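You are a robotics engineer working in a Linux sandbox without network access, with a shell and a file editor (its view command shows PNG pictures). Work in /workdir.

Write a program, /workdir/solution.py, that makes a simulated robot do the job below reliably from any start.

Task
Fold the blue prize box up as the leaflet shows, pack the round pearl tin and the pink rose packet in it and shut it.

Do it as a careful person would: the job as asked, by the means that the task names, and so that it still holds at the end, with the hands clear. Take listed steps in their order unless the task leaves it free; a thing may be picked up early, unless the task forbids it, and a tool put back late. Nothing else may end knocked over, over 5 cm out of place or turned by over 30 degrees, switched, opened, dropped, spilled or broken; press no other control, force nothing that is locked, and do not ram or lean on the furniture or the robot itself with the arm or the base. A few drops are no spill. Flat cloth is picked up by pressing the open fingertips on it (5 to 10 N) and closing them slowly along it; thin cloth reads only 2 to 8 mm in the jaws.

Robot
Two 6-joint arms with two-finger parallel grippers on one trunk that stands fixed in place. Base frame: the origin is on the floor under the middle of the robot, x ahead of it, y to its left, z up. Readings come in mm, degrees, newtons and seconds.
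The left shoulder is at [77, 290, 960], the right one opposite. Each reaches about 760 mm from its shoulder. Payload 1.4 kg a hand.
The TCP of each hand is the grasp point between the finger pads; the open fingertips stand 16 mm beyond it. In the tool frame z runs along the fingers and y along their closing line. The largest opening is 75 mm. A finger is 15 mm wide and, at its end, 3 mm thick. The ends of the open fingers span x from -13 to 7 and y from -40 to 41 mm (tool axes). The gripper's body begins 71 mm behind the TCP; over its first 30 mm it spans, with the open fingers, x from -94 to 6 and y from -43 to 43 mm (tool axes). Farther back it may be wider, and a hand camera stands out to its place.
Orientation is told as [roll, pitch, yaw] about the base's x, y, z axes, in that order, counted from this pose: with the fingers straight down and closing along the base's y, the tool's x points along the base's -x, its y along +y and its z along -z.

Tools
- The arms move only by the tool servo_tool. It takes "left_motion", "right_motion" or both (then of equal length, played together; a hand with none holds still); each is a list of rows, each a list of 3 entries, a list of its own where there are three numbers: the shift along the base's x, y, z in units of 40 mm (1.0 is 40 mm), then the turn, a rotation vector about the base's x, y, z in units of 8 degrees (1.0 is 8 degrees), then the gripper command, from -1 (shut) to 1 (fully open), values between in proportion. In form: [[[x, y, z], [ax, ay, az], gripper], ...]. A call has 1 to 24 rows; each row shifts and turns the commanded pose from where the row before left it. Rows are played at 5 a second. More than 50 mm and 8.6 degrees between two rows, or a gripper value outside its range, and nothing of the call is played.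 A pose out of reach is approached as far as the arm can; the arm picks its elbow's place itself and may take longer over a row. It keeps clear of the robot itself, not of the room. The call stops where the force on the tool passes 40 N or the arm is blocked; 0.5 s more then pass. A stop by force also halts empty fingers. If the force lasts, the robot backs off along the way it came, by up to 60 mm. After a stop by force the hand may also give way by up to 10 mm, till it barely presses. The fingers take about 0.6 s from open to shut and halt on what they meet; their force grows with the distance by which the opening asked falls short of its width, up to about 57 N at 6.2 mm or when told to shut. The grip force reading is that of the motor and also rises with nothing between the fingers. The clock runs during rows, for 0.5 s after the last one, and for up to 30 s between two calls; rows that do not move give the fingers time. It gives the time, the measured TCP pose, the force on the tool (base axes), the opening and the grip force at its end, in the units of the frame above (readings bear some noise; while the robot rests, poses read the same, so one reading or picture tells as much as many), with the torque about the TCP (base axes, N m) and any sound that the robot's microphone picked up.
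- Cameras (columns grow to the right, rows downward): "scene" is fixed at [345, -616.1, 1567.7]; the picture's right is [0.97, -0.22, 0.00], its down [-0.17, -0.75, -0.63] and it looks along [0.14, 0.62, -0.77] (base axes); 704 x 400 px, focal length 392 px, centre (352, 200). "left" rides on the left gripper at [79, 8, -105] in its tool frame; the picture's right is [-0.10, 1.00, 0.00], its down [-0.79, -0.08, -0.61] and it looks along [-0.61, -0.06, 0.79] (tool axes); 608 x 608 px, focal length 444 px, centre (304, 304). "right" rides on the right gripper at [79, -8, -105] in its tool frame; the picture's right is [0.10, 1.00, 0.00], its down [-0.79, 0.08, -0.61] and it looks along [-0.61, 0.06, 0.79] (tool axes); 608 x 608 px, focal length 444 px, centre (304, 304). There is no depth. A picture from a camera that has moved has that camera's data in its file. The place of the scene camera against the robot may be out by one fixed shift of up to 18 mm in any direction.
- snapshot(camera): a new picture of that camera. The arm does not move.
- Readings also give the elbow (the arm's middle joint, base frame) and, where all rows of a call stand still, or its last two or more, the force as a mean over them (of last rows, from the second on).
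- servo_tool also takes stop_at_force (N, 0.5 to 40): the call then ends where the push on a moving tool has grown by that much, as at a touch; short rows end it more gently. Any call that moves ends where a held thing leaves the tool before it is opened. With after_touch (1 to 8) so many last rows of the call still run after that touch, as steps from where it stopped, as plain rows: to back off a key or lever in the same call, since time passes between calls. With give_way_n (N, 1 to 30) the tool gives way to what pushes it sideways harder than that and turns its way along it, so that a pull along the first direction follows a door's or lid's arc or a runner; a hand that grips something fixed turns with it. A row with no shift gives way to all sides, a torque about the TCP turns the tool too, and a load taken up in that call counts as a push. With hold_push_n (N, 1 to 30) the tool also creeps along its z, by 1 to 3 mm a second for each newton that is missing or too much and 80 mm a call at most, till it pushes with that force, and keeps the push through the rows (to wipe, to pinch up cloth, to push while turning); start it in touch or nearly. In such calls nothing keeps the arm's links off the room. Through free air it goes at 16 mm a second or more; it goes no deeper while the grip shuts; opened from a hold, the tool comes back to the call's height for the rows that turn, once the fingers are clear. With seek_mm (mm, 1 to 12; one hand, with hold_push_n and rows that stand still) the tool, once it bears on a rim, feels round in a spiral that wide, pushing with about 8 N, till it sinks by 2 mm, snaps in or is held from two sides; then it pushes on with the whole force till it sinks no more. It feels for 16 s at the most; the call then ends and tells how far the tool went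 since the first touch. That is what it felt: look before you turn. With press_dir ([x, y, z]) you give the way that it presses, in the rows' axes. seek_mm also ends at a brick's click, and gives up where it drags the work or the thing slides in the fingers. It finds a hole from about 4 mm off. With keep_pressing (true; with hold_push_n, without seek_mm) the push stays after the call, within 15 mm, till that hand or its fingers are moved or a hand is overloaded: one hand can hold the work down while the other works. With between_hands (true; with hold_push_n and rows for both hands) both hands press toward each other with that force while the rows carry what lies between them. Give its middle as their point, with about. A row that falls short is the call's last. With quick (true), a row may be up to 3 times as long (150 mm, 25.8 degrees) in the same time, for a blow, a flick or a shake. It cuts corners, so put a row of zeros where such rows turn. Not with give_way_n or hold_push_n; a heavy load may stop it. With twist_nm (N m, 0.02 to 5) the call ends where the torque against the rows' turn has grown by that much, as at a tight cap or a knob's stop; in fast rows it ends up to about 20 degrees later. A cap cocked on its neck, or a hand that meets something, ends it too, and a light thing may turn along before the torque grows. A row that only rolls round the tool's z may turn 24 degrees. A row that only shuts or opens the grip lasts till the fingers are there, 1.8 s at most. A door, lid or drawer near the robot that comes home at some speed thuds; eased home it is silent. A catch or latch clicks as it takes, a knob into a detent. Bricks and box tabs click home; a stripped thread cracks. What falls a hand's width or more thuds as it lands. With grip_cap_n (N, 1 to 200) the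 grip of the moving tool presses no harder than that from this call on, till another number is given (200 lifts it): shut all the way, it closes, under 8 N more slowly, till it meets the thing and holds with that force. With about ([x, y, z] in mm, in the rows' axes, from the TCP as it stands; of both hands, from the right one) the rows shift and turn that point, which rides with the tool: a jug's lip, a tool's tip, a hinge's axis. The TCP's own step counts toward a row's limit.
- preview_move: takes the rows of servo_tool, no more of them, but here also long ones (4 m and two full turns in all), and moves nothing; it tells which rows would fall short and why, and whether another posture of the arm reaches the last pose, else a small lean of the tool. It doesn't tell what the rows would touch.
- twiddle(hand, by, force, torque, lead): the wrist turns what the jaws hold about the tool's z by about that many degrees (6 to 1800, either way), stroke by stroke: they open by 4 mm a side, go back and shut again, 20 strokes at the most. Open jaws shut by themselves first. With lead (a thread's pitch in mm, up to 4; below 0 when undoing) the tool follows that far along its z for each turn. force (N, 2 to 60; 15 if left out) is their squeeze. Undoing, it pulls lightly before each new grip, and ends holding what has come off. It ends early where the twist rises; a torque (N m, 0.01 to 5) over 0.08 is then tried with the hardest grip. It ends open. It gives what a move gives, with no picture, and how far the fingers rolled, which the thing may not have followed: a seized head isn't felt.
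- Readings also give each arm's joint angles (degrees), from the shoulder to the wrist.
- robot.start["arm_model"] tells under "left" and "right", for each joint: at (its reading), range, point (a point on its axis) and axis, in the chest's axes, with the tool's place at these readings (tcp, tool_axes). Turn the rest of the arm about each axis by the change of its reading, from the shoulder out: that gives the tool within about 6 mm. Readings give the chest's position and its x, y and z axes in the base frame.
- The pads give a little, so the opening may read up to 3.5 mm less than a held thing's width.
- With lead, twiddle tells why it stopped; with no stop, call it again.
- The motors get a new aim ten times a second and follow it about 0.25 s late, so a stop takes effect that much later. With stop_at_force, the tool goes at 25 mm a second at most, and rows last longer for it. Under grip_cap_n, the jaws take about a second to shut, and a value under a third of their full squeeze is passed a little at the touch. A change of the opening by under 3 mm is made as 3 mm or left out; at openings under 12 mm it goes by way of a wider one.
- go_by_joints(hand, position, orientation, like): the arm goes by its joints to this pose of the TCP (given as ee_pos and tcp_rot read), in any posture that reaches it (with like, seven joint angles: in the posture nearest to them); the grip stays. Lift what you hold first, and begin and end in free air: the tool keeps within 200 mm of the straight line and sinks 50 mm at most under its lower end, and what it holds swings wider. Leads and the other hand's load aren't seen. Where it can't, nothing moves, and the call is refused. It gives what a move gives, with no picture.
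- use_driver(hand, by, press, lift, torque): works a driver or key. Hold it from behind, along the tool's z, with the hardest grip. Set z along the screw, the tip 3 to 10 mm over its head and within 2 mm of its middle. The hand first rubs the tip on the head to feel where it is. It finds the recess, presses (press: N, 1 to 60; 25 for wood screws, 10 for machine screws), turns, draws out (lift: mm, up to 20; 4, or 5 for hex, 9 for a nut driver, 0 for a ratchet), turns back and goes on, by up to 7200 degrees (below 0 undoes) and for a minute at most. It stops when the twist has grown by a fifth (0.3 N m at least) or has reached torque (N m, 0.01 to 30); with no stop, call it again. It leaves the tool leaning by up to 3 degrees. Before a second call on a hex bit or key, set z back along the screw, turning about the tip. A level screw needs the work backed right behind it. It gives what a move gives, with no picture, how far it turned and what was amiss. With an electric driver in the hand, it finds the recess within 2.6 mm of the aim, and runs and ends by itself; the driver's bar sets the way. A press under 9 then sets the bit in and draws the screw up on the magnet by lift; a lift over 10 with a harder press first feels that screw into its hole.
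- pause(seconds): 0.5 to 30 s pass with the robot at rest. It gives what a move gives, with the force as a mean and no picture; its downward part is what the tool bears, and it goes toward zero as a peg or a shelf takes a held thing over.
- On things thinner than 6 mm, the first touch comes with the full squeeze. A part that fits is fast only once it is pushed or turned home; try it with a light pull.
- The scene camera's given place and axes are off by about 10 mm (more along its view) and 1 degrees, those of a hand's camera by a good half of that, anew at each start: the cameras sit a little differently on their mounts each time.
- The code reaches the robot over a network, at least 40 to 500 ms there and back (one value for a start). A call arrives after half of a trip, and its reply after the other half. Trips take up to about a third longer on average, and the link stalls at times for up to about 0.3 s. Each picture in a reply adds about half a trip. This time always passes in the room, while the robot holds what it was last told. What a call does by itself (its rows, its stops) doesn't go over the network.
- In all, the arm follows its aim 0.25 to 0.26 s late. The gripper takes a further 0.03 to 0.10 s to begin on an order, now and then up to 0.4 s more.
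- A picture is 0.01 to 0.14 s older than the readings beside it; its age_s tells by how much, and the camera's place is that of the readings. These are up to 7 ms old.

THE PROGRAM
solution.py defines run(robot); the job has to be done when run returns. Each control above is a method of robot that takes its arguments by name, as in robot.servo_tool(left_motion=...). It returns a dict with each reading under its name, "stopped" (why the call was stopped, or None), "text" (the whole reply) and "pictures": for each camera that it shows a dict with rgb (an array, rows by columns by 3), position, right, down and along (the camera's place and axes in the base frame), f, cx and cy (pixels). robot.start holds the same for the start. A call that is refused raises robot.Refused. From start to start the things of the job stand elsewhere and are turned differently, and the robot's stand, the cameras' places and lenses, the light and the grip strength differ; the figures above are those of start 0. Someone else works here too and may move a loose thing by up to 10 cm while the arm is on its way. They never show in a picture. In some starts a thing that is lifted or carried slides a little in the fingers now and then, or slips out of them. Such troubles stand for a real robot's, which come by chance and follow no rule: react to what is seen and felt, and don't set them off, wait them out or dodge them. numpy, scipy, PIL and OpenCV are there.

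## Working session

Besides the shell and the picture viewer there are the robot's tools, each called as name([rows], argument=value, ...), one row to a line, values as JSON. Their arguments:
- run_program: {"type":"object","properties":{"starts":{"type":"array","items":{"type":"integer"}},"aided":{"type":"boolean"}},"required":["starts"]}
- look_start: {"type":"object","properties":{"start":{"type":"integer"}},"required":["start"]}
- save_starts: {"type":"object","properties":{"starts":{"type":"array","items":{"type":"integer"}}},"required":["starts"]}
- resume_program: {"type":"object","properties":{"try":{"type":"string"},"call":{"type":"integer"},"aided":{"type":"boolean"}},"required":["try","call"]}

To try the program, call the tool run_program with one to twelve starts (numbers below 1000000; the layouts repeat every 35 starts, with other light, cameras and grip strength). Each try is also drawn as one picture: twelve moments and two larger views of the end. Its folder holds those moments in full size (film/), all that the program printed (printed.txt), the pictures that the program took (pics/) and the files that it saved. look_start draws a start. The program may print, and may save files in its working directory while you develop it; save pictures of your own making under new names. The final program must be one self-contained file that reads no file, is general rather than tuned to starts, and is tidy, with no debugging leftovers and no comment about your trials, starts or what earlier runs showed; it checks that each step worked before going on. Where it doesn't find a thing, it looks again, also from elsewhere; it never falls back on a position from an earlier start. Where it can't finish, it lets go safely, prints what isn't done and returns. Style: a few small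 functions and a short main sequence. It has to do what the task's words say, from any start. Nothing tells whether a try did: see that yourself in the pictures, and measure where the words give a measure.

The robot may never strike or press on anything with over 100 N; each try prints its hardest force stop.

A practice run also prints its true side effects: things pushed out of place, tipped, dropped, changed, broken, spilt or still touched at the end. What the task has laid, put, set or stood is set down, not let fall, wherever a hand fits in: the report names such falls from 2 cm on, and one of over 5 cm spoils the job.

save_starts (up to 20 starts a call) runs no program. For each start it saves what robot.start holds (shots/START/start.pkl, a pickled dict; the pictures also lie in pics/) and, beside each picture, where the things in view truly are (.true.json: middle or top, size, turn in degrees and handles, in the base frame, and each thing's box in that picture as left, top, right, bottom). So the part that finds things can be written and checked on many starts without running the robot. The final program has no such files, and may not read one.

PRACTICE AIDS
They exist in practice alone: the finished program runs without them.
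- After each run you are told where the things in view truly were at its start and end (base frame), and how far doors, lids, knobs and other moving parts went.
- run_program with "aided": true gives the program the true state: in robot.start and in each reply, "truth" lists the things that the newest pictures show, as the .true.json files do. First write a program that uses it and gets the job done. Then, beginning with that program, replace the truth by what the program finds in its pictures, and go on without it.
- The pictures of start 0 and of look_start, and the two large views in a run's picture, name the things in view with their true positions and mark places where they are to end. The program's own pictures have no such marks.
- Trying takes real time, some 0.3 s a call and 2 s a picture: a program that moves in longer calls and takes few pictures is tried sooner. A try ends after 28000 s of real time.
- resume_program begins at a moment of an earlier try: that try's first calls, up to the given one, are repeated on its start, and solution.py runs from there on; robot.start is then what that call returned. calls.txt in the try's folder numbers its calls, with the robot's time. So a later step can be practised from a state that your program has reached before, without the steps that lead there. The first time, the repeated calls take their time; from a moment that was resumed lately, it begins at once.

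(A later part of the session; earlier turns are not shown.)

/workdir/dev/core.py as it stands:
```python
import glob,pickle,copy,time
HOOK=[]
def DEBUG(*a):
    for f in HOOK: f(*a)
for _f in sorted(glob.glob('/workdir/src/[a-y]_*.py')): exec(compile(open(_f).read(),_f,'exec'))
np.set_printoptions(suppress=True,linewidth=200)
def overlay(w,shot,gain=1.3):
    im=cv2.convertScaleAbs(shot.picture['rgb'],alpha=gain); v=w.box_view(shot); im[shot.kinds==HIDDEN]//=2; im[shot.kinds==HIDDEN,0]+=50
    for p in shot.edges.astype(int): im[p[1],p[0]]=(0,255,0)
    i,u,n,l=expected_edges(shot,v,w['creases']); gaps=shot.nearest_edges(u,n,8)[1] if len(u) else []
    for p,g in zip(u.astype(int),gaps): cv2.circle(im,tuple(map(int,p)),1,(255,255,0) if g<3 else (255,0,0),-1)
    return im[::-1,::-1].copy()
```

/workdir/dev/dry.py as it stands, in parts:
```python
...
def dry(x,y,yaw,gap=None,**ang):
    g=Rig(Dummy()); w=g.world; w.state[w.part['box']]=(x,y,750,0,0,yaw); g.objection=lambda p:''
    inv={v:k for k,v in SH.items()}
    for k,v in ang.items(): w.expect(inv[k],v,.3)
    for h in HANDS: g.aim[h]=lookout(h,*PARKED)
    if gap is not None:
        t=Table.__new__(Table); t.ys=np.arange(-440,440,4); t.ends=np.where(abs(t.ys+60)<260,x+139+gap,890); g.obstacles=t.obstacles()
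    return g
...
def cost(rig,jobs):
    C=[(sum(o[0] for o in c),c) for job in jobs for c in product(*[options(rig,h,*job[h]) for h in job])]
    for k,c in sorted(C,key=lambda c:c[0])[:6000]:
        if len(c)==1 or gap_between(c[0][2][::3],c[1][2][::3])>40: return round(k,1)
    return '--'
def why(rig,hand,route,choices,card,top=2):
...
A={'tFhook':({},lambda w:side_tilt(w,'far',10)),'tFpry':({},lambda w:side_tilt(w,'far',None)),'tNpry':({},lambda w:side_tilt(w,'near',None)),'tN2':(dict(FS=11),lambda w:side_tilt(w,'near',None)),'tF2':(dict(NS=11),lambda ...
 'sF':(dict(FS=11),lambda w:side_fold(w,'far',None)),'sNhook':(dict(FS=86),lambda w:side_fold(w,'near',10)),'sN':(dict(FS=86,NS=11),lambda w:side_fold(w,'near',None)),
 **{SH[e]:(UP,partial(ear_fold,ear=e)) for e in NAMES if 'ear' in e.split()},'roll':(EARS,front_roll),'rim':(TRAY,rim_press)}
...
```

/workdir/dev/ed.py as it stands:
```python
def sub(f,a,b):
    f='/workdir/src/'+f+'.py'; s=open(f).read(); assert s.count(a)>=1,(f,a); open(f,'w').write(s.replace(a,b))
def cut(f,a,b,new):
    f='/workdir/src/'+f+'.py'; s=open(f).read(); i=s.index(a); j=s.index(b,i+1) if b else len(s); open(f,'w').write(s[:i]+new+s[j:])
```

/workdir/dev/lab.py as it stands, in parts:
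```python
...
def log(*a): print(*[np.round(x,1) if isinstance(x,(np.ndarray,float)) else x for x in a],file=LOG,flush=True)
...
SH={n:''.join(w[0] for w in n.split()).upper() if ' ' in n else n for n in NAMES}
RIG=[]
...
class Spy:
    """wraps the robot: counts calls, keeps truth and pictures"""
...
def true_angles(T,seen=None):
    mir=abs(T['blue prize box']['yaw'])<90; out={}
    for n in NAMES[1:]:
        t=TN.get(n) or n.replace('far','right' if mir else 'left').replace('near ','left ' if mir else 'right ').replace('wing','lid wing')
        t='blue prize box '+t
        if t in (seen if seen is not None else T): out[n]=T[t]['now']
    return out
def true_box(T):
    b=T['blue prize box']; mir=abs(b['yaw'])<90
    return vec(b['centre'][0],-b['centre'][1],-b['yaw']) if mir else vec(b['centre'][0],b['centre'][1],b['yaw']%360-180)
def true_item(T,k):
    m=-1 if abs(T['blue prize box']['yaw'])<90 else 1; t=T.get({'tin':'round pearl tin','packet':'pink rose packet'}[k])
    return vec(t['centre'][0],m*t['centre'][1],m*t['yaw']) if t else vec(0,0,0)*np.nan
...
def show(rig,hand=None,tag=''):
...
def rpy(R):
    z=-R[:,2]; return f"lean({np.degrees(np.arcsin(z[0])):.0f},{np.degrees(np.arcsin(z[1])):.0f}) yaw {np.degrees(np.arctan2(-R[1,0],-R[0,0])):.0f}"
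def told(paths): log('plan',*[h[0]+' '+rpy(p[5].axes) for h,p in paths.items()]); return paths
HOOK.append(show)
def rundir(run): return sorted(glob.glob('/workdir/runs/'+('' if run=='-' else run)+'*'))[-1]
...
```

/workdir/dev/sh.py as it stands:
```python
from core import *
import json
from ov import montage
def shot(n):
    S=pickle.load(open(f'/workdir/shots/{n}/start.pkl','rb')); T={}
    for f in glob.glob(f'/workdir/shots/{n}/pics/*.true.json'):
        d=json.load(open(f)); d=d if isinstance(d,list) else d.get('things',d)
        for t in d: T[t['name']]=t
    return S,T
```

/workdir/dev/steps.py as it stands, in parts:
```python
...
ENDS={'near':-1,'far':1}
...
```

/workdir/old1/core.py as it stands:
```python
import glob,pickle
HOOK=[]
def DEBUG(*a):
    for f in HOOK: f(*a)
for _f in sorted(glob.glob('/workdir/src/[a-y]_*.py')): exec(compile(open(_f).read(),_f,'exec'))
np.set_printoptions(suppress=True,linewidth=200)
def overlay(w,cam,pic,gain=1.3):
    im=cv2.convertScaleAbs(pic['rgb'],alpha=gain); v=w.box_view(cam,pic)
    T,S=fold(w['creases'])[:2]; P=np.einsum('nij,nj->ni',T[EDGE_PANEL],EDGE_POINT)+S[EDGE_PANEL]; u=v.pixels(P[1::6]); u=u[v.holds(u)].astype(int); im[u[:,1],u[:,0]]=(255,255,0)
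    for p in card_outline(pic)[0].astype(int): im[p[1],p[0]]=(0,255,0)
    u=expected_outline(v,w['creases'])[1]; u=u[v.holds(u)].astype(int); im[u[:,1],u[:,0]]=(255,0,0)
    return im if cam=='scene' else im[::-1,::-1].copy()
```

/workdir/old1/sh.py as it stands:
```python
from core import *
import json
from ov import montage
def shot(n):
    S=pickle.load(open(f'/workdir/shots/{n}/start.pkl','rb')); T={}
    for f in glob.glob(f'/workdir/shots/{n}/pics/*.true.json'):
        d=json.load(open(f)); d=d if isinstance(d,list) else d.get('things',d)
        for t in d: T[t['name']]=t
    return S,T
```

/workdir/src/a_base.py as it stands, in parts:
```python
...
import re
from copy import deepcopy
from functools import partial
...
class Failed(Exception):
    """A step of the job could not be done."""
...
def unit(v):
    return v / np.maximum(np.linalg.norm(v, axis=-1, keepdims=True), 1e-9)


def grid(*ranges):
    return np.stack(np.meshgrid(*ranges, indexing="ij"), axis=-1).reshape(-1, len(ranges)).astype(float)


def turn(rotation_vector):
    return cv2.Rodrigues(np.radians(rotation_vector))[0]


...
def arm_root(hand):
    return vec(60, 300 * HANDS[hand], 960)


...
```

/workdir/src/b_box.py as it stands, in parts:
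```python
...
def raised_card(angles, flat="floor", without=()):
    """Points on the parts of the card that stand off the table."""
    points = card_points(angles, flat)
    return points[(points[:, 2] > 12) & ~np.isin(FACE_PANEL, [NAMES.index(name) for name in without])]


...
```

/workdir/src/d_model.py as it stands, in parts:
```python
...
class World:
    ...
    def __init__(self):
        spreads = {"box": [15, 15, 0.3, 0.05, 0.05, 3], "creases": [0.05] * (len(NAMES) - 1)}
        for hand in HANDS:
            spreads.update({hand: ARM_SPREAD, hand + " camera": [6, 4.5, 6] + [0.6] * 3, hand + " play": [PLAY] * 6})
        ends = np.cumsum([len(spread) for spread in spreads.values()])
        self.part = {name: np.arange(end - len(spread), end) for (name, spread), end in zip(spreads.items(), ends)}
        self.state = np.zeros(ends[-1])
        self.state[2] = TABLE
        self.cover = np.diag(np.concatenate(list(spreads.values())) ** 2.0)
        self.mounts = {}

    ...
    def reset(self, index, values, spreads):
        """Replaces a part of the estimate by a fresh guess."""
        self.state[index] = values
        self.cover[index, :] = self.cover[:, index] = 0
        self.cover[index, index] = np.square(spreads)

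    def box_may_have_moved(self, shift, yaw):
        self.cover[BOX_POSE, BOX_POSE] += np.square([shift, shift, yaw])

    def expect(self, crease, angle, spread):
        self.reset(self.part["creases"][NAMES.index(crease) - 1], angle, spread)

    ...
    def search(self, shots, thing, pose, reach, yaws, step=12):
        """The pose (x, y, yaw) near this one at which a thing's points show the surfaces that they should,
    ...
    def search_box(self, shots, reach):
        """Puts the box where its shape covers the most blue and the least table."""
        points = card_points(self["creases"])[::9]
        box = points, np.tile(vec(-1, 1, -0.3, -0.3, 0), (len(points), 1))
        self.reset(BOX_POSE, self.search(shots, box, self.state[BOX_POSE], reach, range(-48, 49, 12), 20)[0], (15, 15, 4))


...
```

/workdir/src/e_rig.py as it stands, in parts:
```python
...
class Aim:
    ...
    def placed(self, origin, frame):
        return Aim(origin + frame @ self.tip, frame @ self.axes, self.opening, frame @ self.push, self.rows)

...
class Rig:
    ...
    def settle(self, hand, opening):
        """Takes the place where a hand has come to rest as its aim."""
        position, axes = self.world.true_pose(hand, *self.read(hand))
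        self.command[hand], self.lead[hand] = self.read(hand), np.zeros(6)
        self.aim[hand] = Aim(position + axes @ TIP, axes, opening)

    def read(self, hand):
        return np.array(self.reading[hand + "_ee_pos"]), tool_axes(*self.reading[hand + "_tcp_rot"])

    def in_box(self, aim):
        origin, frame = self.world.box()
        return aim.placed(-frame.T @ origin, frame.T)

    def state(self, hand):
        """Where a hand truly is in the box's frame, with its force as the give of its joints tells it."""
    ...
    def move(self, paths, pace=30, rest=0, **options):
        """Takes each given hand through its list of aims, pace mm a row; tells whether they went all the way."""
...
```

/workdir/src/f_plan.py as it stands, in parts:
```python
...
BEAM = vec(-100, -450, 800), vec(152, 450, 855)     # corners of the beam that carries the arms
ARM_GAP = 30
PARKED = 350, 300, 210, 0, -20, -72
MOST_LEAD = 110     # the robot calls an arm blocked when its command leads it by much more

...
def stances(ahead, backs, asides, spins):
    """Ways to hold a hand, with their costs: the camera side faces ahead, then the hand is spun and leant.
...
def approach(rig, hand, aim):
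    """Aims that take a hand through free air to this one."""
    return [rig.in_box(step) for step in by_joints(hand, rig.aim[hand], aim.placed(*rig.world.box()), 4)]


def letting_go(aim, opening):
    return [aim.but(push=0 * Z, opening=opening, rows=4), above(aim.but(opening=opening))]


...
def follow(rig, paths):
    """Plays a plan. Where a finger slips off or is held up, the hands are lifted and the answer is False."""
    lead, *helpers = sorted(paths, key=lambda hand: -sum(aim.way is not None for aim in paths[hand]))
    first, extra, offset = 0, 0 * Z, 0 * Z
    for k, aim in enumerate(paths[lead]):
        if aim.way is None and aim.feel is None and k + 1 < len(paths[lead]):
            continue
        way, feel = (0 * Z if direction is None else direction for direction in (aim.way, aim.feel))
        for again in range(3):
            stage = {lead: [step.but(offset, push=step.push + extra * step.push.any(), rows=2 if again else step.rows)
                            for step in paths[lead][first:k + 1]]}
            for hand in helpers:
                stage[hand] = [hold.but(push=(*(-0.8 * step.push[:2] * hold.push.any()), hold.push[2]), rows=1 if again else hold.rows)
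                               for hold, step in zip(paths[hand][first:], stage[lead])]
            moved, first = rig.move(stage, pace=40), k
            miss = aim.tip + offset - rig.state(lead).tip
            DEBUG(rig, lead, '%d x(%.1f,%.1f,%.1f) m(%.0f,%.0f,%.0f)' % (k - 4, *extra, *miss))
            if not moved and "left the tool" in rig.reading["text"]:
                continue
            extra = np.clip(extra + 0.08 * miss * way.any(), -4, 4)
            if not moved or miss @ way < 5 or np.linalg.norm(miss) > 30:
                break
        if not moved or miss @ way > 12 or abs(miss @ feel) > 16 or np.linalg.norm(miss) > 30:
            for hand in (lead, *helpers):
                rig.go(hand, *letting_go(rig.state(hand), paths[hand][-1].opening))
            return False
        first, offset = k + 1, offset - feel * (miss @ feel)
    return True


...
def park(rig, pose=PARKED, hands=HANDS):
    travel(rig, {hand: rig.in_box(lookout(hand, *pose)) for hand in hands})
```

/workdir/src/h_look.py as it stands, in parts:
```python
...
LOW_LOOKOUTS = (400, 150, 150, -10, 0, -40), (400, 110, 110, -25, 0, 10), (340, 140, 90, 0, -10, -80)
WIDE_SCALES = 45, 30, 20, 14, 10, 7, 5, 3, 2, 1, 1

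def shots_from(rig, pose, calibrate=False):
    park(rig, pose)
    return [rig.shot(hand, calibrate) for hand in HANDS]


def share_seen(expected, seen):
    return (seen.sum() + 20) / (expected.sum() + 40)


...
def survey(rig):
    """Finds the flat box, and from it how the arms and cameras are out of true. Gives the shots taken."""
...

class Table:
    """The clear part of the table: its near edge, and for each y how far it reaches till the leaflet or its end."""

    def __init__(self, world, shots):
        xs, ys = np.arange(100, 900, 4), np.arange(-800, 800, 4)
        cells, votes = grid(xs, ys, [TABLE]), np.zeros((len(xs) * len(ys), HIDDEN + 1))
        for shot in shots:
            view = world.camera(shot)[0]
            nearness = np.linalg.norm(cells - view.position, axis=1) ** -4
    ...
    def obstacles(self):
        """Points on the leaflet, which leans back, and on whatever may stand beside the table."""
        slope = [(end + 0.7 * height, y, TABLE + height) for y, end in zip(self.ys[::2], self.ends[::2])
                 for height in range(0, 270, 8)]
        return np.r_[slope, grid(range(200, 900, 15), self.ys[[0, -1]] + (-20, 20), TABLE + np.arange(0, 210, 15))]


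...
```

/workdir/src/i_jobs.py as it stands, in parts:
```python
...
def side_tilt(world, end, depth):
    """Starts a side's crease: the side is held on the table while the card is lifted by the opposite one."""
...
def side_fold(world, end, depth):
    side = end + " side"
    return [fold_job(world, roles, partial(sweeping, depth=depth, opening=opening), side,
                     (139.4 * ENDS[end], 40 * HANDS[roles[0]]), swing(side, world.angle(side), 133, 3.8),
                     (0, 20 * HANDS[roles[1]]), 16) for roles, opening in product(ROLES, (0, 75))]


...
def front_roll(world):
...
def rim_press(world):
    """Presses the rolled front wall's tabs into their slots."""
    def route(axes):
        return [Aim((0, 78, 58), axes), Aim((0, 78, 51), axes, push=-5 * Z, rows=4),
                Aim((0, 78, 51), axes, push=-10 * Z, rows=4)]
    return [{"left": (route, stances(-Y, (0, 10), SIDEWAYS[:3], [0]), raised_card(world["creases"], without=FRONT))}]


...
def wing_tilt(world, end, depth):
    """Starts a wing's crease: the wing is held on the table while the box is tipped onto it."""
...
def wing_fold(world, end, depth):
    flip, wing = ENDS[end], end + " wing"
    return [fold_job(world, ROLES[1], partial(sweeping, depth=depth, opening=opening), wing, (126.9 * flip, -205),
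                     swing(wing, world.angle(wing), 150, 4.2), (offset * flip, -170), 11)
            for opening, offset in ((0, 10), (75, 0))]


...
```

```bash
cd /workdir/dev; python3 - <<'E'
from ed import *
sub('h_look','class Table:','''def recognise(world, shots, changes):
    """How well the box fits shots taken after a step that was to bring creases to these angles, and the fitted
    world. The step may have come off wholly, partly or not at all, and the box may be somewhere else."""
    guesses = []
    for moved, done in product((False, True), (1, 0, 0.65, 0.3) if changes else [1]):
        guess = deepcopy(world)
        guess.loosen(6)
        for crease, angle in changes.items():
            way = angle - world.angle(crease)
            guess.expect(crease, angle - (1 - done) * way, 4 + 0.1 * abs(way))
        if moved:
            guess.search_box(shots, (140, 140))
        lengths = np.array(guess.fit(shots))
        changed = [NAMES.index(crease) for crease in changes or NAMES]
        guesses.append(((share_seen(*lengths) + share_seen(*lengths[:, changed])) / 2, guess))
        if guesses[-1][0] > 0.85:
            break
    return max(guesses, key=lambda guess: guess[0])


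def look(rig, changes=(), pose=PARKED):
    """Brings the estimate of the box up to date, from elsewhere if need be. Gives the shots taken."""
    for place in (pose, *SPARE_LOOKOUTS):
        shots = shots_from(rig, place)
        share, world = recognise(rig.world, shots, dict(changes))
        DEBUG(rig, 'look', (share, world))
        if share > 0.65:
            rig.world = world
            return shots
    raise Failed("the box is not to be made out")


def still_there(rig, hands):
    """Whether the hands that hover over the box see it where it was."""
    world = deepcopy(rig.world)
    world.loosen(0.5)
    expected, seen = world.fit([rig.shot(hand) for hand in hands], (12, 8, 5, 3, 2, 1, 1))
    DEBUG(rig, 'glance', (share_seen(expected, seen), world, expected.sum()))
    if share_seen(expected, seen) > 0.7:
        rig.world = world
    return share_seen(expected, seen) > 0.5 or expected.sum() < 300


class Table:''')
sub('h_look','WIDE_SCALES =','SPARE_LOOKOUTS = (330, 170, 260, 0, -15, -35), (450, 300, 260, 0, -22, -95)\nWIDE_SCALES =')
cut('d_model','    def box_may_have_moved','    def expect','''    def loosen(self, shift):
        """Allows for the box having shifted by about this much, and its started creases having settled."""
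        self.cover[BOX_POSE, BOX_POSE] += np.square([shift, shift, shift / 3])
        started = self.part["creases"][self["creases"] > 3]
        self.cover[started, started] += (shift / 3) ** 2

''')
sub('f_plan','''    first, extra, offset = 0, 0 * Z, 0 * Z
''','''    first, extra, offset = APPROACH, 0 * Z, 0 * Z
    if not (rig.move({hand: path[:first] for hand, path in paths.items()}, pace=40, rest=1) and still_there(rig, paths)):
        return False
''')
sub('f_plan','aim.placed(*rig.world.box()), 4)]','aim.placed(*rig.world.box()), APPROACH)]')
sub('f_plan','ARM_GAP = 30\n','ARM_GAP = 30\nAPPROACH = 4        # number of aims on a hand\'s way through free air\n')
sub('f_plan','(k - 4, *extra, *miss))','(k - 4, *extra, *miss), paths)')
open('/workdir/src/j_pack.py','w').write('''# ---------------------------------------------------------------- the tin and the packet

INSIDE = vec(-82, -72), vec(82, 66)         # corners of the floor that wings and flap leave free
IN_BOX = {"pearl tin": [(42, 25), (-42, 25), (45, -30), (-45, -30)],
          "rose packet": [(-38, -3, 90), (-20, -32, 0), (38, -3, 90), (20, -32, 0), (0, 28, 0)]}


def outline_of(gift, pose):
    outline = GIFTS[gift][2]
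    return np.c_[outline, [20] * len(outline)] @ turn(Z * pose[2]).T + (*pose[:2], TABLE)


def find_gift(rig, gift, shots):
    """Notes where a gift lies, looking from other places if these shots do not show it."""
    for pose in (*HIGH_LOOKOUTS, *SPARE_LOOKOUTS, None):
        rig.gifts[gift], score = rig.world.search(shots, GIFTS[gift][0], vec(480, np.mean(rig.table.ys), 0), (276, 456),
                                                  GIFTS[gift][1])
        DEBUG(rig, 'gift', (gift, rig.gifts[gift], score))
        if score > 0.55:
            return
        shots = pose and shots_from(rig, pose)
    raise Failed(f"the {gift} is not to be seen")


def is_packed(rig, gift):
    origin, frame = rig.world.box()
    outline = ((outline_of(gift, rig.gifts[gift]) - origin) @ frame)[:, :2]
    return np.all((outline > INSIDE[0]) & (outline < INSIDE[1]))


def moving_gift(rig, gift, hand, target, spin, cost):
    """The job of taking a gift to a place in the base frame, turned by spin."""
    (origin, frame), pose = rig.world.box(), rig.gifts[gift]
    start, end = (vec((*pose[:2], TABLE), (*target, TABLE)) - origin) @ frame
    others = [(outline_of(name, place) - origin) @ frame for name, place in rig.gifts.items() if name != gift]
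    card = np.concatenate([raised_card(rig.world["creases"]), *others])
    crossed = cdist(card[:, :2], np.linspace(start, end, 20)[:, :2]).min(axis=1) < 65
    height = np.max(card[crossed, 2], initial=0) + 18

    def route(axes):
        low = Aim(start + Z * (4 + 37 * abs(axes[2, 1]) + 4 * abs(axes[2, 0])), axes, 75)
        shut = low.but(opening=0, rows=6)
        way = [shut.but((end - start) * share + height * Z, axes=turn(Z * spin * share) @ axes)
               for share in np.linspace(0, 1, 7)]
        return [low, shut] + way + [way[-1].but((8 - height) * Z), way[-1].but((CARD - 2 - height) * Z, rows=3),
                                    way[-1].but((CARD - 2 - height) * Z, opening=64, rows=4), way[-1].but(opening=64)]
    outward = unit((origin + frame @ start - arm_root(hand)) * (1, 1, 0)) @ frame
    lengthwise = turn(Z * pose[2])[:, 0] @ frame
    aheads = [turn(Z * yaw) @ outward for yaw in range(-90, 91, 30)] if gift == "pearl tin" else [lengthwise, -lengthwise]
    choices = [(cost + extra + (axes[2, 1] * 8) ** 2, axes) for ahead in aheads
               for extra, axes in stances(ahead, (0, 12, -12, 24, -24, 36, -36), (0, 7, -7, 13, -13), [0])]
    return {hand: (route, choices, card)}


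def move_gift(rig, gift, targets):
    """One try at taking a gift to the first of these targets (x, y and maybe yaw) that suits a hand."""
    pose = rig.gifts[gift]
    for target, hand in product(targets, sorted(HANDS, key=lambda hand: -HANDS[hand] * pose[1])):
        spins = (target[2] - pose[2]) % 180 - vec(0, 180) if len(target) > 2 else (0, 40, -40)
        with suppress(Failed):
            path = plan(rig, *[moving_gift(rig, gift, hand, target[:2], spin, (spin / 90) ** 2) for spin in spins])[hand]
            break
    else:
        raise Failed(f"the hands cannot get at the {gift}")
    rig.go(hand, *path[:APPROACH], pace=40, rest=1)
    seen, score = rig.world.search([rig.shot(hand)], GIFTS[gift][0], pose, (24, 24), np.divide(GIFTS[gift][1], 5), 6)
    DEBUG(rig, 'gift', (gift, seen, score))
    if score > 0.5:
        shift = vec(*(seen - pose)[:2], 0) @ rig.world.box()[1]
        rig.go(hand, *[aim.but(shift, rows=aim.rows) for aim in path[APPROACH - 1:APPROACH + 3]], grip_cap_n=20)
        DEBUG(rig, hand, 'grip', {})
        if not (36 < rig.state(hand).opening < 58 and rig.go(hand, *path[APPROACH + 3:-2])):
            rig.go(hand, *letting_go(rig.state(hand), 75))
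        rig.go(hand, rig.in_box(rig.aim[hand]), grip_cap_n=200)
    find_gift(rig, gift, look(rig))


def pack(rig, gift):
    origin, frame = rig.world.box()
    targets = [(*(origin + frame @ vec(x, y, 0))[:2], *np.add(yaw, rig.world["box"][5])) for x, y, *yaw in IN_BOX[gift]]
    others = np.concatenate([outline_of(name, pose) for name, pose in rig.gifts.items() if name != gift])
    move_gift(rig, gift, [target for target in targets if cdist(outline_of(gift, (*target, 0)), others).min() > 9])


def working_zone(rig):
    """Points that the card covers now, while it is folded and on its way there."""
    stops = rig.world.state[BOX_POSE], folding_place(rig, *TRAY_PLACE), folding_place(rig, *TRAY_PLACE) + (0, 25, 0)
    poses = [pose for start, end in zip(stops, stops[1:]) for pose in np.linspace(start, end, 4)]
    return cKDTree(np.concatenate([FACE_POINT @ turn(Z * yaw).T + (x, y, TABLE + 18) for x, y, yaw in poses]))


def is_aside(rig, gift):
    return working_zone(rig).query(outline_of(gift, rig.gifts[gift]))[0].min() > 22


def put_aside(rig, gift):
    pose, radius = rig.gifts[gift], np.linalg.norm(GIFTS[gift][2], axis=1).max()
    spots = grid(np.arange(max(rig.table.edge + radius + 20, 280), 620, 15), rig.table.ys[::4], [TABLE + 20])
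    others = [(*place[:2], TABLE) for name, place in rig.gifts.items() if name != gift]
    spare = np.min([rig.table.room(spots) - 20, working_zone(rig).query(spots)[0] - 35, cdist(spots, others)[:, 0] - 90], axis=0)
    reach = cdist(spots[:, :2], [arm_root(hand)[:2] for hand in HANDS]).min(axis=1)
    costs = np.linalg.norm(spots[:, :2] - pose[:2], axis=1) + 3 * np.maximum(reach - 480, 0) + 1000 * (spare < radius)
    move_gift(rig, gift, spots[np.argsort(costs)[:24:4], :2])


''')
open('/workdir/src/k_main.py','w').write('''# ---------------------------------------------------------------- the job

TRAY_PLACE, LID_PLACE = (139.4, 15), (126.9, 80)    # how far the flat edges reach from the middle, and the best y


def folding_place(rig, reach, y):
    """Where both hands get at the card, with its near edge either well over the table's edge or well inside it."""
    xs = np.arange(355.0, 440)
    overhang = rig.table.edge - (xs - reach)
    room = np.min(rig.table.ends[np.abs(rig.table.ys - y + 70) < 230]) - xs - reach
    costs = (np.abs(xs - 390) + 30 * np.maximum(18 - np.abs(overhang), 0) + 5 * np.maximum(rig.table.edge + 55 - xs, 0)
             + 2 * np.maximum(32 - room, 0))
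    return vec(xs[np.argmin(costs)], y, 0)


def is_at(rig, pose):
    return np.all(np.abs(rig.world.state[BOX_POSE] - pose) < (6, 18, 3))


def hook_depth(rig, end, spot):
    """How far a finger may reach below an edge of the flat card, if that hangs over the table's edge."""
    origin, frame = rig.world.box()
    return 10 if (origin + frame @ vec(spot[0] * ENDS[end], spot[1], 0))[0] < rig.table.edge else None


def until(done, what, attempt, tries=3):
    for _ in range(tries):
        if done():
            return
        DEBUG(None, 'step', what)
        attempt()
    if not done():
        raise Failed(what + " did not come off")


def work(rig, jobs, changes=()):
    """Does one of these jobs and looks at what has come of it."""
    follow(rig, plan(rig, *jobs))
    return look(rig, changes)


def bring_box(rig, jobs, pose):
    def attempt():
        if follow(rig, plan(rig, *jobs(rig.world, pose))):
            way = np.abs(pose - rig.world.state[BOX_POSE])
            rig.world.reset(BOX_POSE, pose, 3 + 0.15 * way + 0.03 * way.max())
        look(rig)
    until(lambda: is_at(rig, pose), "moving the box", attempt, tries=5)


def crease(rig, name, least, rest, jobs, **others):
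    """Works a crease until it stays at the least angle; rest is where it should come to lie."""
    until(lambda: rig.world.angle(name) > least, "folding the " + name,
          lambda: work(rig, jobs(rig.world), {name: rest, **others}))


def raise_sides(rig):
    def depth(end):
        return hook_depth(rig, end, (139.4, 0))
    for end, other in (("far", "near"), ("near", "far")):
        if depth(end) is None:
            crease(rig, end + " side", 6, 11, lambda world: side_tilt(world, end, depth(other)))
    for end in ENDS:
        crease(rig, end + " side", 76, 86, lambda world: side_fold(world, end, depth(end)))


def lock_front(rig):
    until(lambda: rig.world.angle("inner") > 80, "rolling the front wall over",
          lambda: work(rig, front_roll(rig.world), {"front": 90, "rim": 81, "inner": 98}))
    work(rig, rim_press(rig.world))


def raise_wings(rig):
    for end in ENDS:
        if hook_depth(rig, end, (126.9, -205)) is None:
            crease(rig, end + " wing", 7, 14, lambda world: wing_tilt(world, end, None))
    for end in ENDS:
        crease(rig, end + " wing", 85, 93, lambda world: wing_fold(world, end, hook_depth(rig, end, (126.9, -205))))


def prepare(rig):
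    shots = survey(rig)
    rig.table = Table(rig.world, shots)
    rig.obstacles = rig.table.obstacles()
    for gift in GIFTS:
        find_gift(rig, gift, shots)
    park(rig)
    for gift in GIFTS:
        until(partial(is_aside, rig, gift), f"putting the {gift} aside", partial(put_aside, rig, gift), tries=4)
    bring_box(rig, sliding, folding_place(rig, *TRAY_PLACE))


def fold_ears(rig):
    for ear in ("far front ear", "near front ear", "far back ear", "near back ear"):
        crease(rig, ear, 82, 89, partial(ear_fold, ear=ear))


def move_for_lid(rig):
    bring_box(rig, carrying, folding_place(rig, *LID_PLACE))


def raise_lid(rig):
    bring_box(rig, carrying, vec(max(rig.world["box"][0], rig.table.edge + 100), LID_PLACE[1], 0))
    crease(rig, "back", 8, 14, back_tilt)
    crease(rig, "flap", 55, 69, flap_fold)
    crease(rig, "back", 35, 44, back_fold, lid=13)


def pack_gifts(rig):
    for gift in GIFTS:
        until(partial(is_packed, rig, gift), f"packing the {gift}", partial(pack, rig, gift), tries=5)


def shut_box(rig):
    crease(rig, "lid", 85, 92, lid_shut, back=89, flap=88)


STEPS = prepare, raise_sides, fold_ears, lock_front, move_for_lid, raise_wings, raise_lid, pack_gifts, shut_box
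''')
sub('a_base','from copy','from contextlib import suppress\nfrom copy')
sub('e_rig','''        for hand in HANDS:
            self.settle(hand, 75)''','''        self.table, self.gifts = None, {}
        for hand in HANDS:
            self.settle(hand, 75)''')
s=open('lab.py').read()
s=s.replace('HOOK.append(show)','''VERB=[]
def hook(rig,kind,a,paths=None):
    spy=Spy.me; T=spy.T; aided='blue prize box' in T
    if kind=='step': log('==',spy.n,a,'t=%d'%RIG[0].reading['time_s'])
    elif kind=='look':
        w=a[1]; A=true_angles(T,spy.seen) if aided else {}; p=w.state[BOX_POSE]
        log('look',spy.n,'%.2f'%a[0],'(%.0f,%.0f,%.0f)'%tuple(p),'e(%.0f,%.0f,%.1f)'%tuple(p-true_box(T)) if aided else '',*[f'{SH[k]}={w.angle(k):.0f}'+(f'/{A[k]:.0f}' if k in A else '') for k in NAMES[1:] if abs(w.angle(k)-rig.world.angle(k))>2.5 or abs(w.angle(k)-A.get(k,w.angle(k)))>3])
    elif kind=='glance':
        old=rig.world; d=[rig.state(h).tip for h in HANDS]; rig.world=a[1]; d=[rig.state(h).tip-t for h,t in zip(HANDS,d)]; rig.world=old
        log(' glance',spy.n,'%.2f'%a[0],int(a[2]),*['(%.1f,%.1f,%.1f)'%tuple(x) for x in d])
    elif kind=='gift':
        e=a[1]-true_item(T,a[0].split()[1]) if aided else vec(0,0,0); log('gift',spy.n,a[0].split()[1],'%.2f'%a[2],'(%.0f,%.0f,%.0f)'%tuple(a[1]),'e(%.0f,%.0f,%.0f)'%(*e[:2],(e[2]+90)%180-90))
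    else: show(rig,[kind]+[h for h in paths if h!=kind],'. '+a)
HOOK.append(hook)
import core
_plan=core.plan
def plan(rig,*jobs):
    t=time.time(); P=_plan(rig,*jobs); log(' plan %.0fs'%(time.time()-t),*[h[0]+' '+rpy(p[5].axes)+' o%d'%p[5].opening for h,p in P.items()]); return P
core.plan=plan
def play(g,steps):
    try:
        for s in steps:
            s(g)
            if s is prepare: log('table',g.table.edge,g.table.ys[[0,-1]],g.table.ends.min())
        log('DONE')
    except Failed as e: log('FAILED',e)
    show(g); log('real %.0f s'%(time.time()-Spy.me.t0))''')
open('lab.py','w').write(s)
E
cat > ../solution.py <<'E'
import sys; sys.path.insert(0,'/workdir/dev')
from lab import *
def run(robot):
    play(Rig(Spy(robot)),STEPS)
E
cat > L <<'E'
#!/bin/bash
# L run [all]: short log; with a second argument "from,to" the full lines of those calls
cd /workdir
for d in $(ls -d runs/${1}*); do echo "#### $d"
if [ -z "$2" ]; then grep -v '^[0-9]* \. ' $d/log.txt | grep -v "${V:-^ plan\|^ glance}"; else awk -v a=${2%,*} -v b=${2#*,} '{n=($1+0>0)?$1:(($2+0>0&&$1!="plan")?$2:n)} n>=a&&n<=b' $d/log.txt; fi | sed 's/unseen.*//; s/\.0,/,/g; s/  */ /g; s/ x([^)]*)//; s/folding the //' | cut -c1-200 | awk '/^==/{printf "%s ",$0;next}1'; done
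E
cat > t4.py <<'E'
from dry import *
import sh
for n in range(35):
    T=sh.shot(n)[1]; r=[]
    g=dry(400,80,0,60,**dict(WINGS,back=44,lid=13,flap=70)); g.obstacles=np.zeros((1,3)); g.gifts={k:np.nan_to_num(true_item(T,k.split()[1])) for k in GIFTS}
    for k in GIFTS:
        pose=g.gifts[k]
        if not pose[0]: continue
        h='left' if pose[1]>0 else 'right'; c=[]
        for x,y,*yaw in IN_BOX[k][:2]:
            spins=(yaw[0]-pose[2])%180-vec(0,180) if yaw else (0,40,-40)
            c.append(cost(g,[moving_gift(g,k,h,(400+x,80+y),s,(s/90)**2) for s in spins]))
        if '--' in c or min(c)>4: print(n,k,pose,*c)
E
time python3 t4.py
```

```text
1 rose packet [ 453. -501.  139.] -- 3.6
2 pearl tin [ 621.  237. -172.] 4.1 5.6
2 rose packet [ 664. -393.  -22.] -- --
4 rose packet [ 402. -496.  110.] -- 4.0
6 rose packet [ 572. -250.  158.] -- 4.7
7 rose packet [642. 406. -95.] 13.5 10.6
8 rose packet [ 598. -521.   -9.] -- --
9 pearl tin [ 596. -328.    4.] -- --
11 pearl tin [447. 175. -38.] 6.3 5.9
11 rose packet [ 619. -505.    9.] -- --
12 pearl tin [ 565. -336.  -26.] -- 6.7
12 rose packet [ 591.  391. -118.] 6.5 4.1
14 pearl tin [628. 170. 159.] -- --
14 rose packet [ 505. -481. -101.] 5.7 6.3
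15 rose packet [ 588. -475.  -86.] -- --
16 pearl tin [627. 237. 117.] 4.2 --
16 rose packet [ 514. -497.  119.] -- 4.3
17 rose packet [ 544. -440. -129.] 7.3 7.5
18 pearl tin [646. 338. 133.] -- --
18 rose packet [ 621. -415.  -64.] -- 11.1
19 rose packet [ 547. -498.   -5.] -- 6.2
20 pearl tin [ 480. -308.  167.] 8.1 4.8
21 rose packet [ 316. -407.  105.] 10.4 4.1
22 rose packet [ 585. -325.   -4.] -- 6.2
25 rose packet [ 545. -378.  153.] -- 3.5
26 rose packet [ 480. -440.  -77.] -- 4.2
28 rose packet [ 620. -405.   24.] -- 8.5
29 rose packet [ 565. -345. -153.] -- 6.3
30 pearl tin [ 632.  272. -129.] 4.2 --
30 rose packet [ 384. -359.  114.] -- 4.0
32 rose packet [ 597. -380.  169.] -- 6.2
33 rose packet [ 373. -380.   72.] 5.6 4.6
34 pearl tin [636. 218. -21.] -- --
real	2m32.595s
user	2m27.098s
sys	0m0.332s
```

```bash
cd /workdir/dev; cat > t5.py <<'E'
from dry import *
import sh
for n,k in eval(sys.argv[1]):
    T=sh.shot(n)[1]; k=list(GIFTS)[k]
    g=dry(400,80,0,60,**dict(WINGS,back=44,lid=13,flap=70)); g.obstacles=np.zeros((1,3)); g.gifts={k:np.nan_to_num(true_item(T,k.split()[1])) for k in GIFTS}
    pose=g.gifts[k]; h='left' if pose[1]>0 else 'right'; print(n,k,pose)
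    for x,y,*yaw in IN_BOX[k][:2]:
        for s in ([(yaw[0]-pose[2]+90)%180-90] if yaw else [0]): why(g,h,*moving_gift(g,k,h,(400+x,80+y),s,0)[h],top=1)
E
python3 t5.py "[(1,1),(8,1),(9,0),(15,1),(18,0),(14,0)]"
```

```text
1 rose packet [ 453. -501.  139.]
    right lean(-0,-0) yaw -41 q6=-20@8 q3=-18@2 q4=-18@2
    right lean(-21,28) yaw -41 card=14@11 q4=17@8 q3=24@8
8 rose packet [ 598. -521.   -9.]
    right lean(-0,-0) yaw -9 q6=-20@8 q3=-18@0 q4=-17@4
    right lean(-32,18) yaw -9 q4=2@8 q3=5@2 card=24@11
9 pearl tin [ 596. -328.    4.]
    right lean(-17,4) yaw 117 q3=-18@7 q4=-8@7 card=-2@11
    right lean(-17,4) yaw 117 q3=-18@8 q4=-12@8 card=-6@10
15 rose packet [ 588. -475.  -86.]
    right lean(-12,-13) yaw 94 q3=-18@2 q4=-10@2 card=-1@11
    right lean(-15,34) yaw -86 card=-5@11 q3=-1@2 q4=17@2
18 pearl tin [646. 338. 133.]
    left lean(-17,-18) yaw -116 q6=4@0 card=15@11 q3=20@13
    left lean(-17,-5) yaw -116 card=-6@11 q6=1@0 q3=22@2
14 pearl tin [628. 170. 159.]
    left lean(-21,-12) yaw -133 q6=4@0 q3=23@13 table=24@0
    left lean(-13,-4) yaw -133 card=-7@10 q6=3@0 q3=6@13
```

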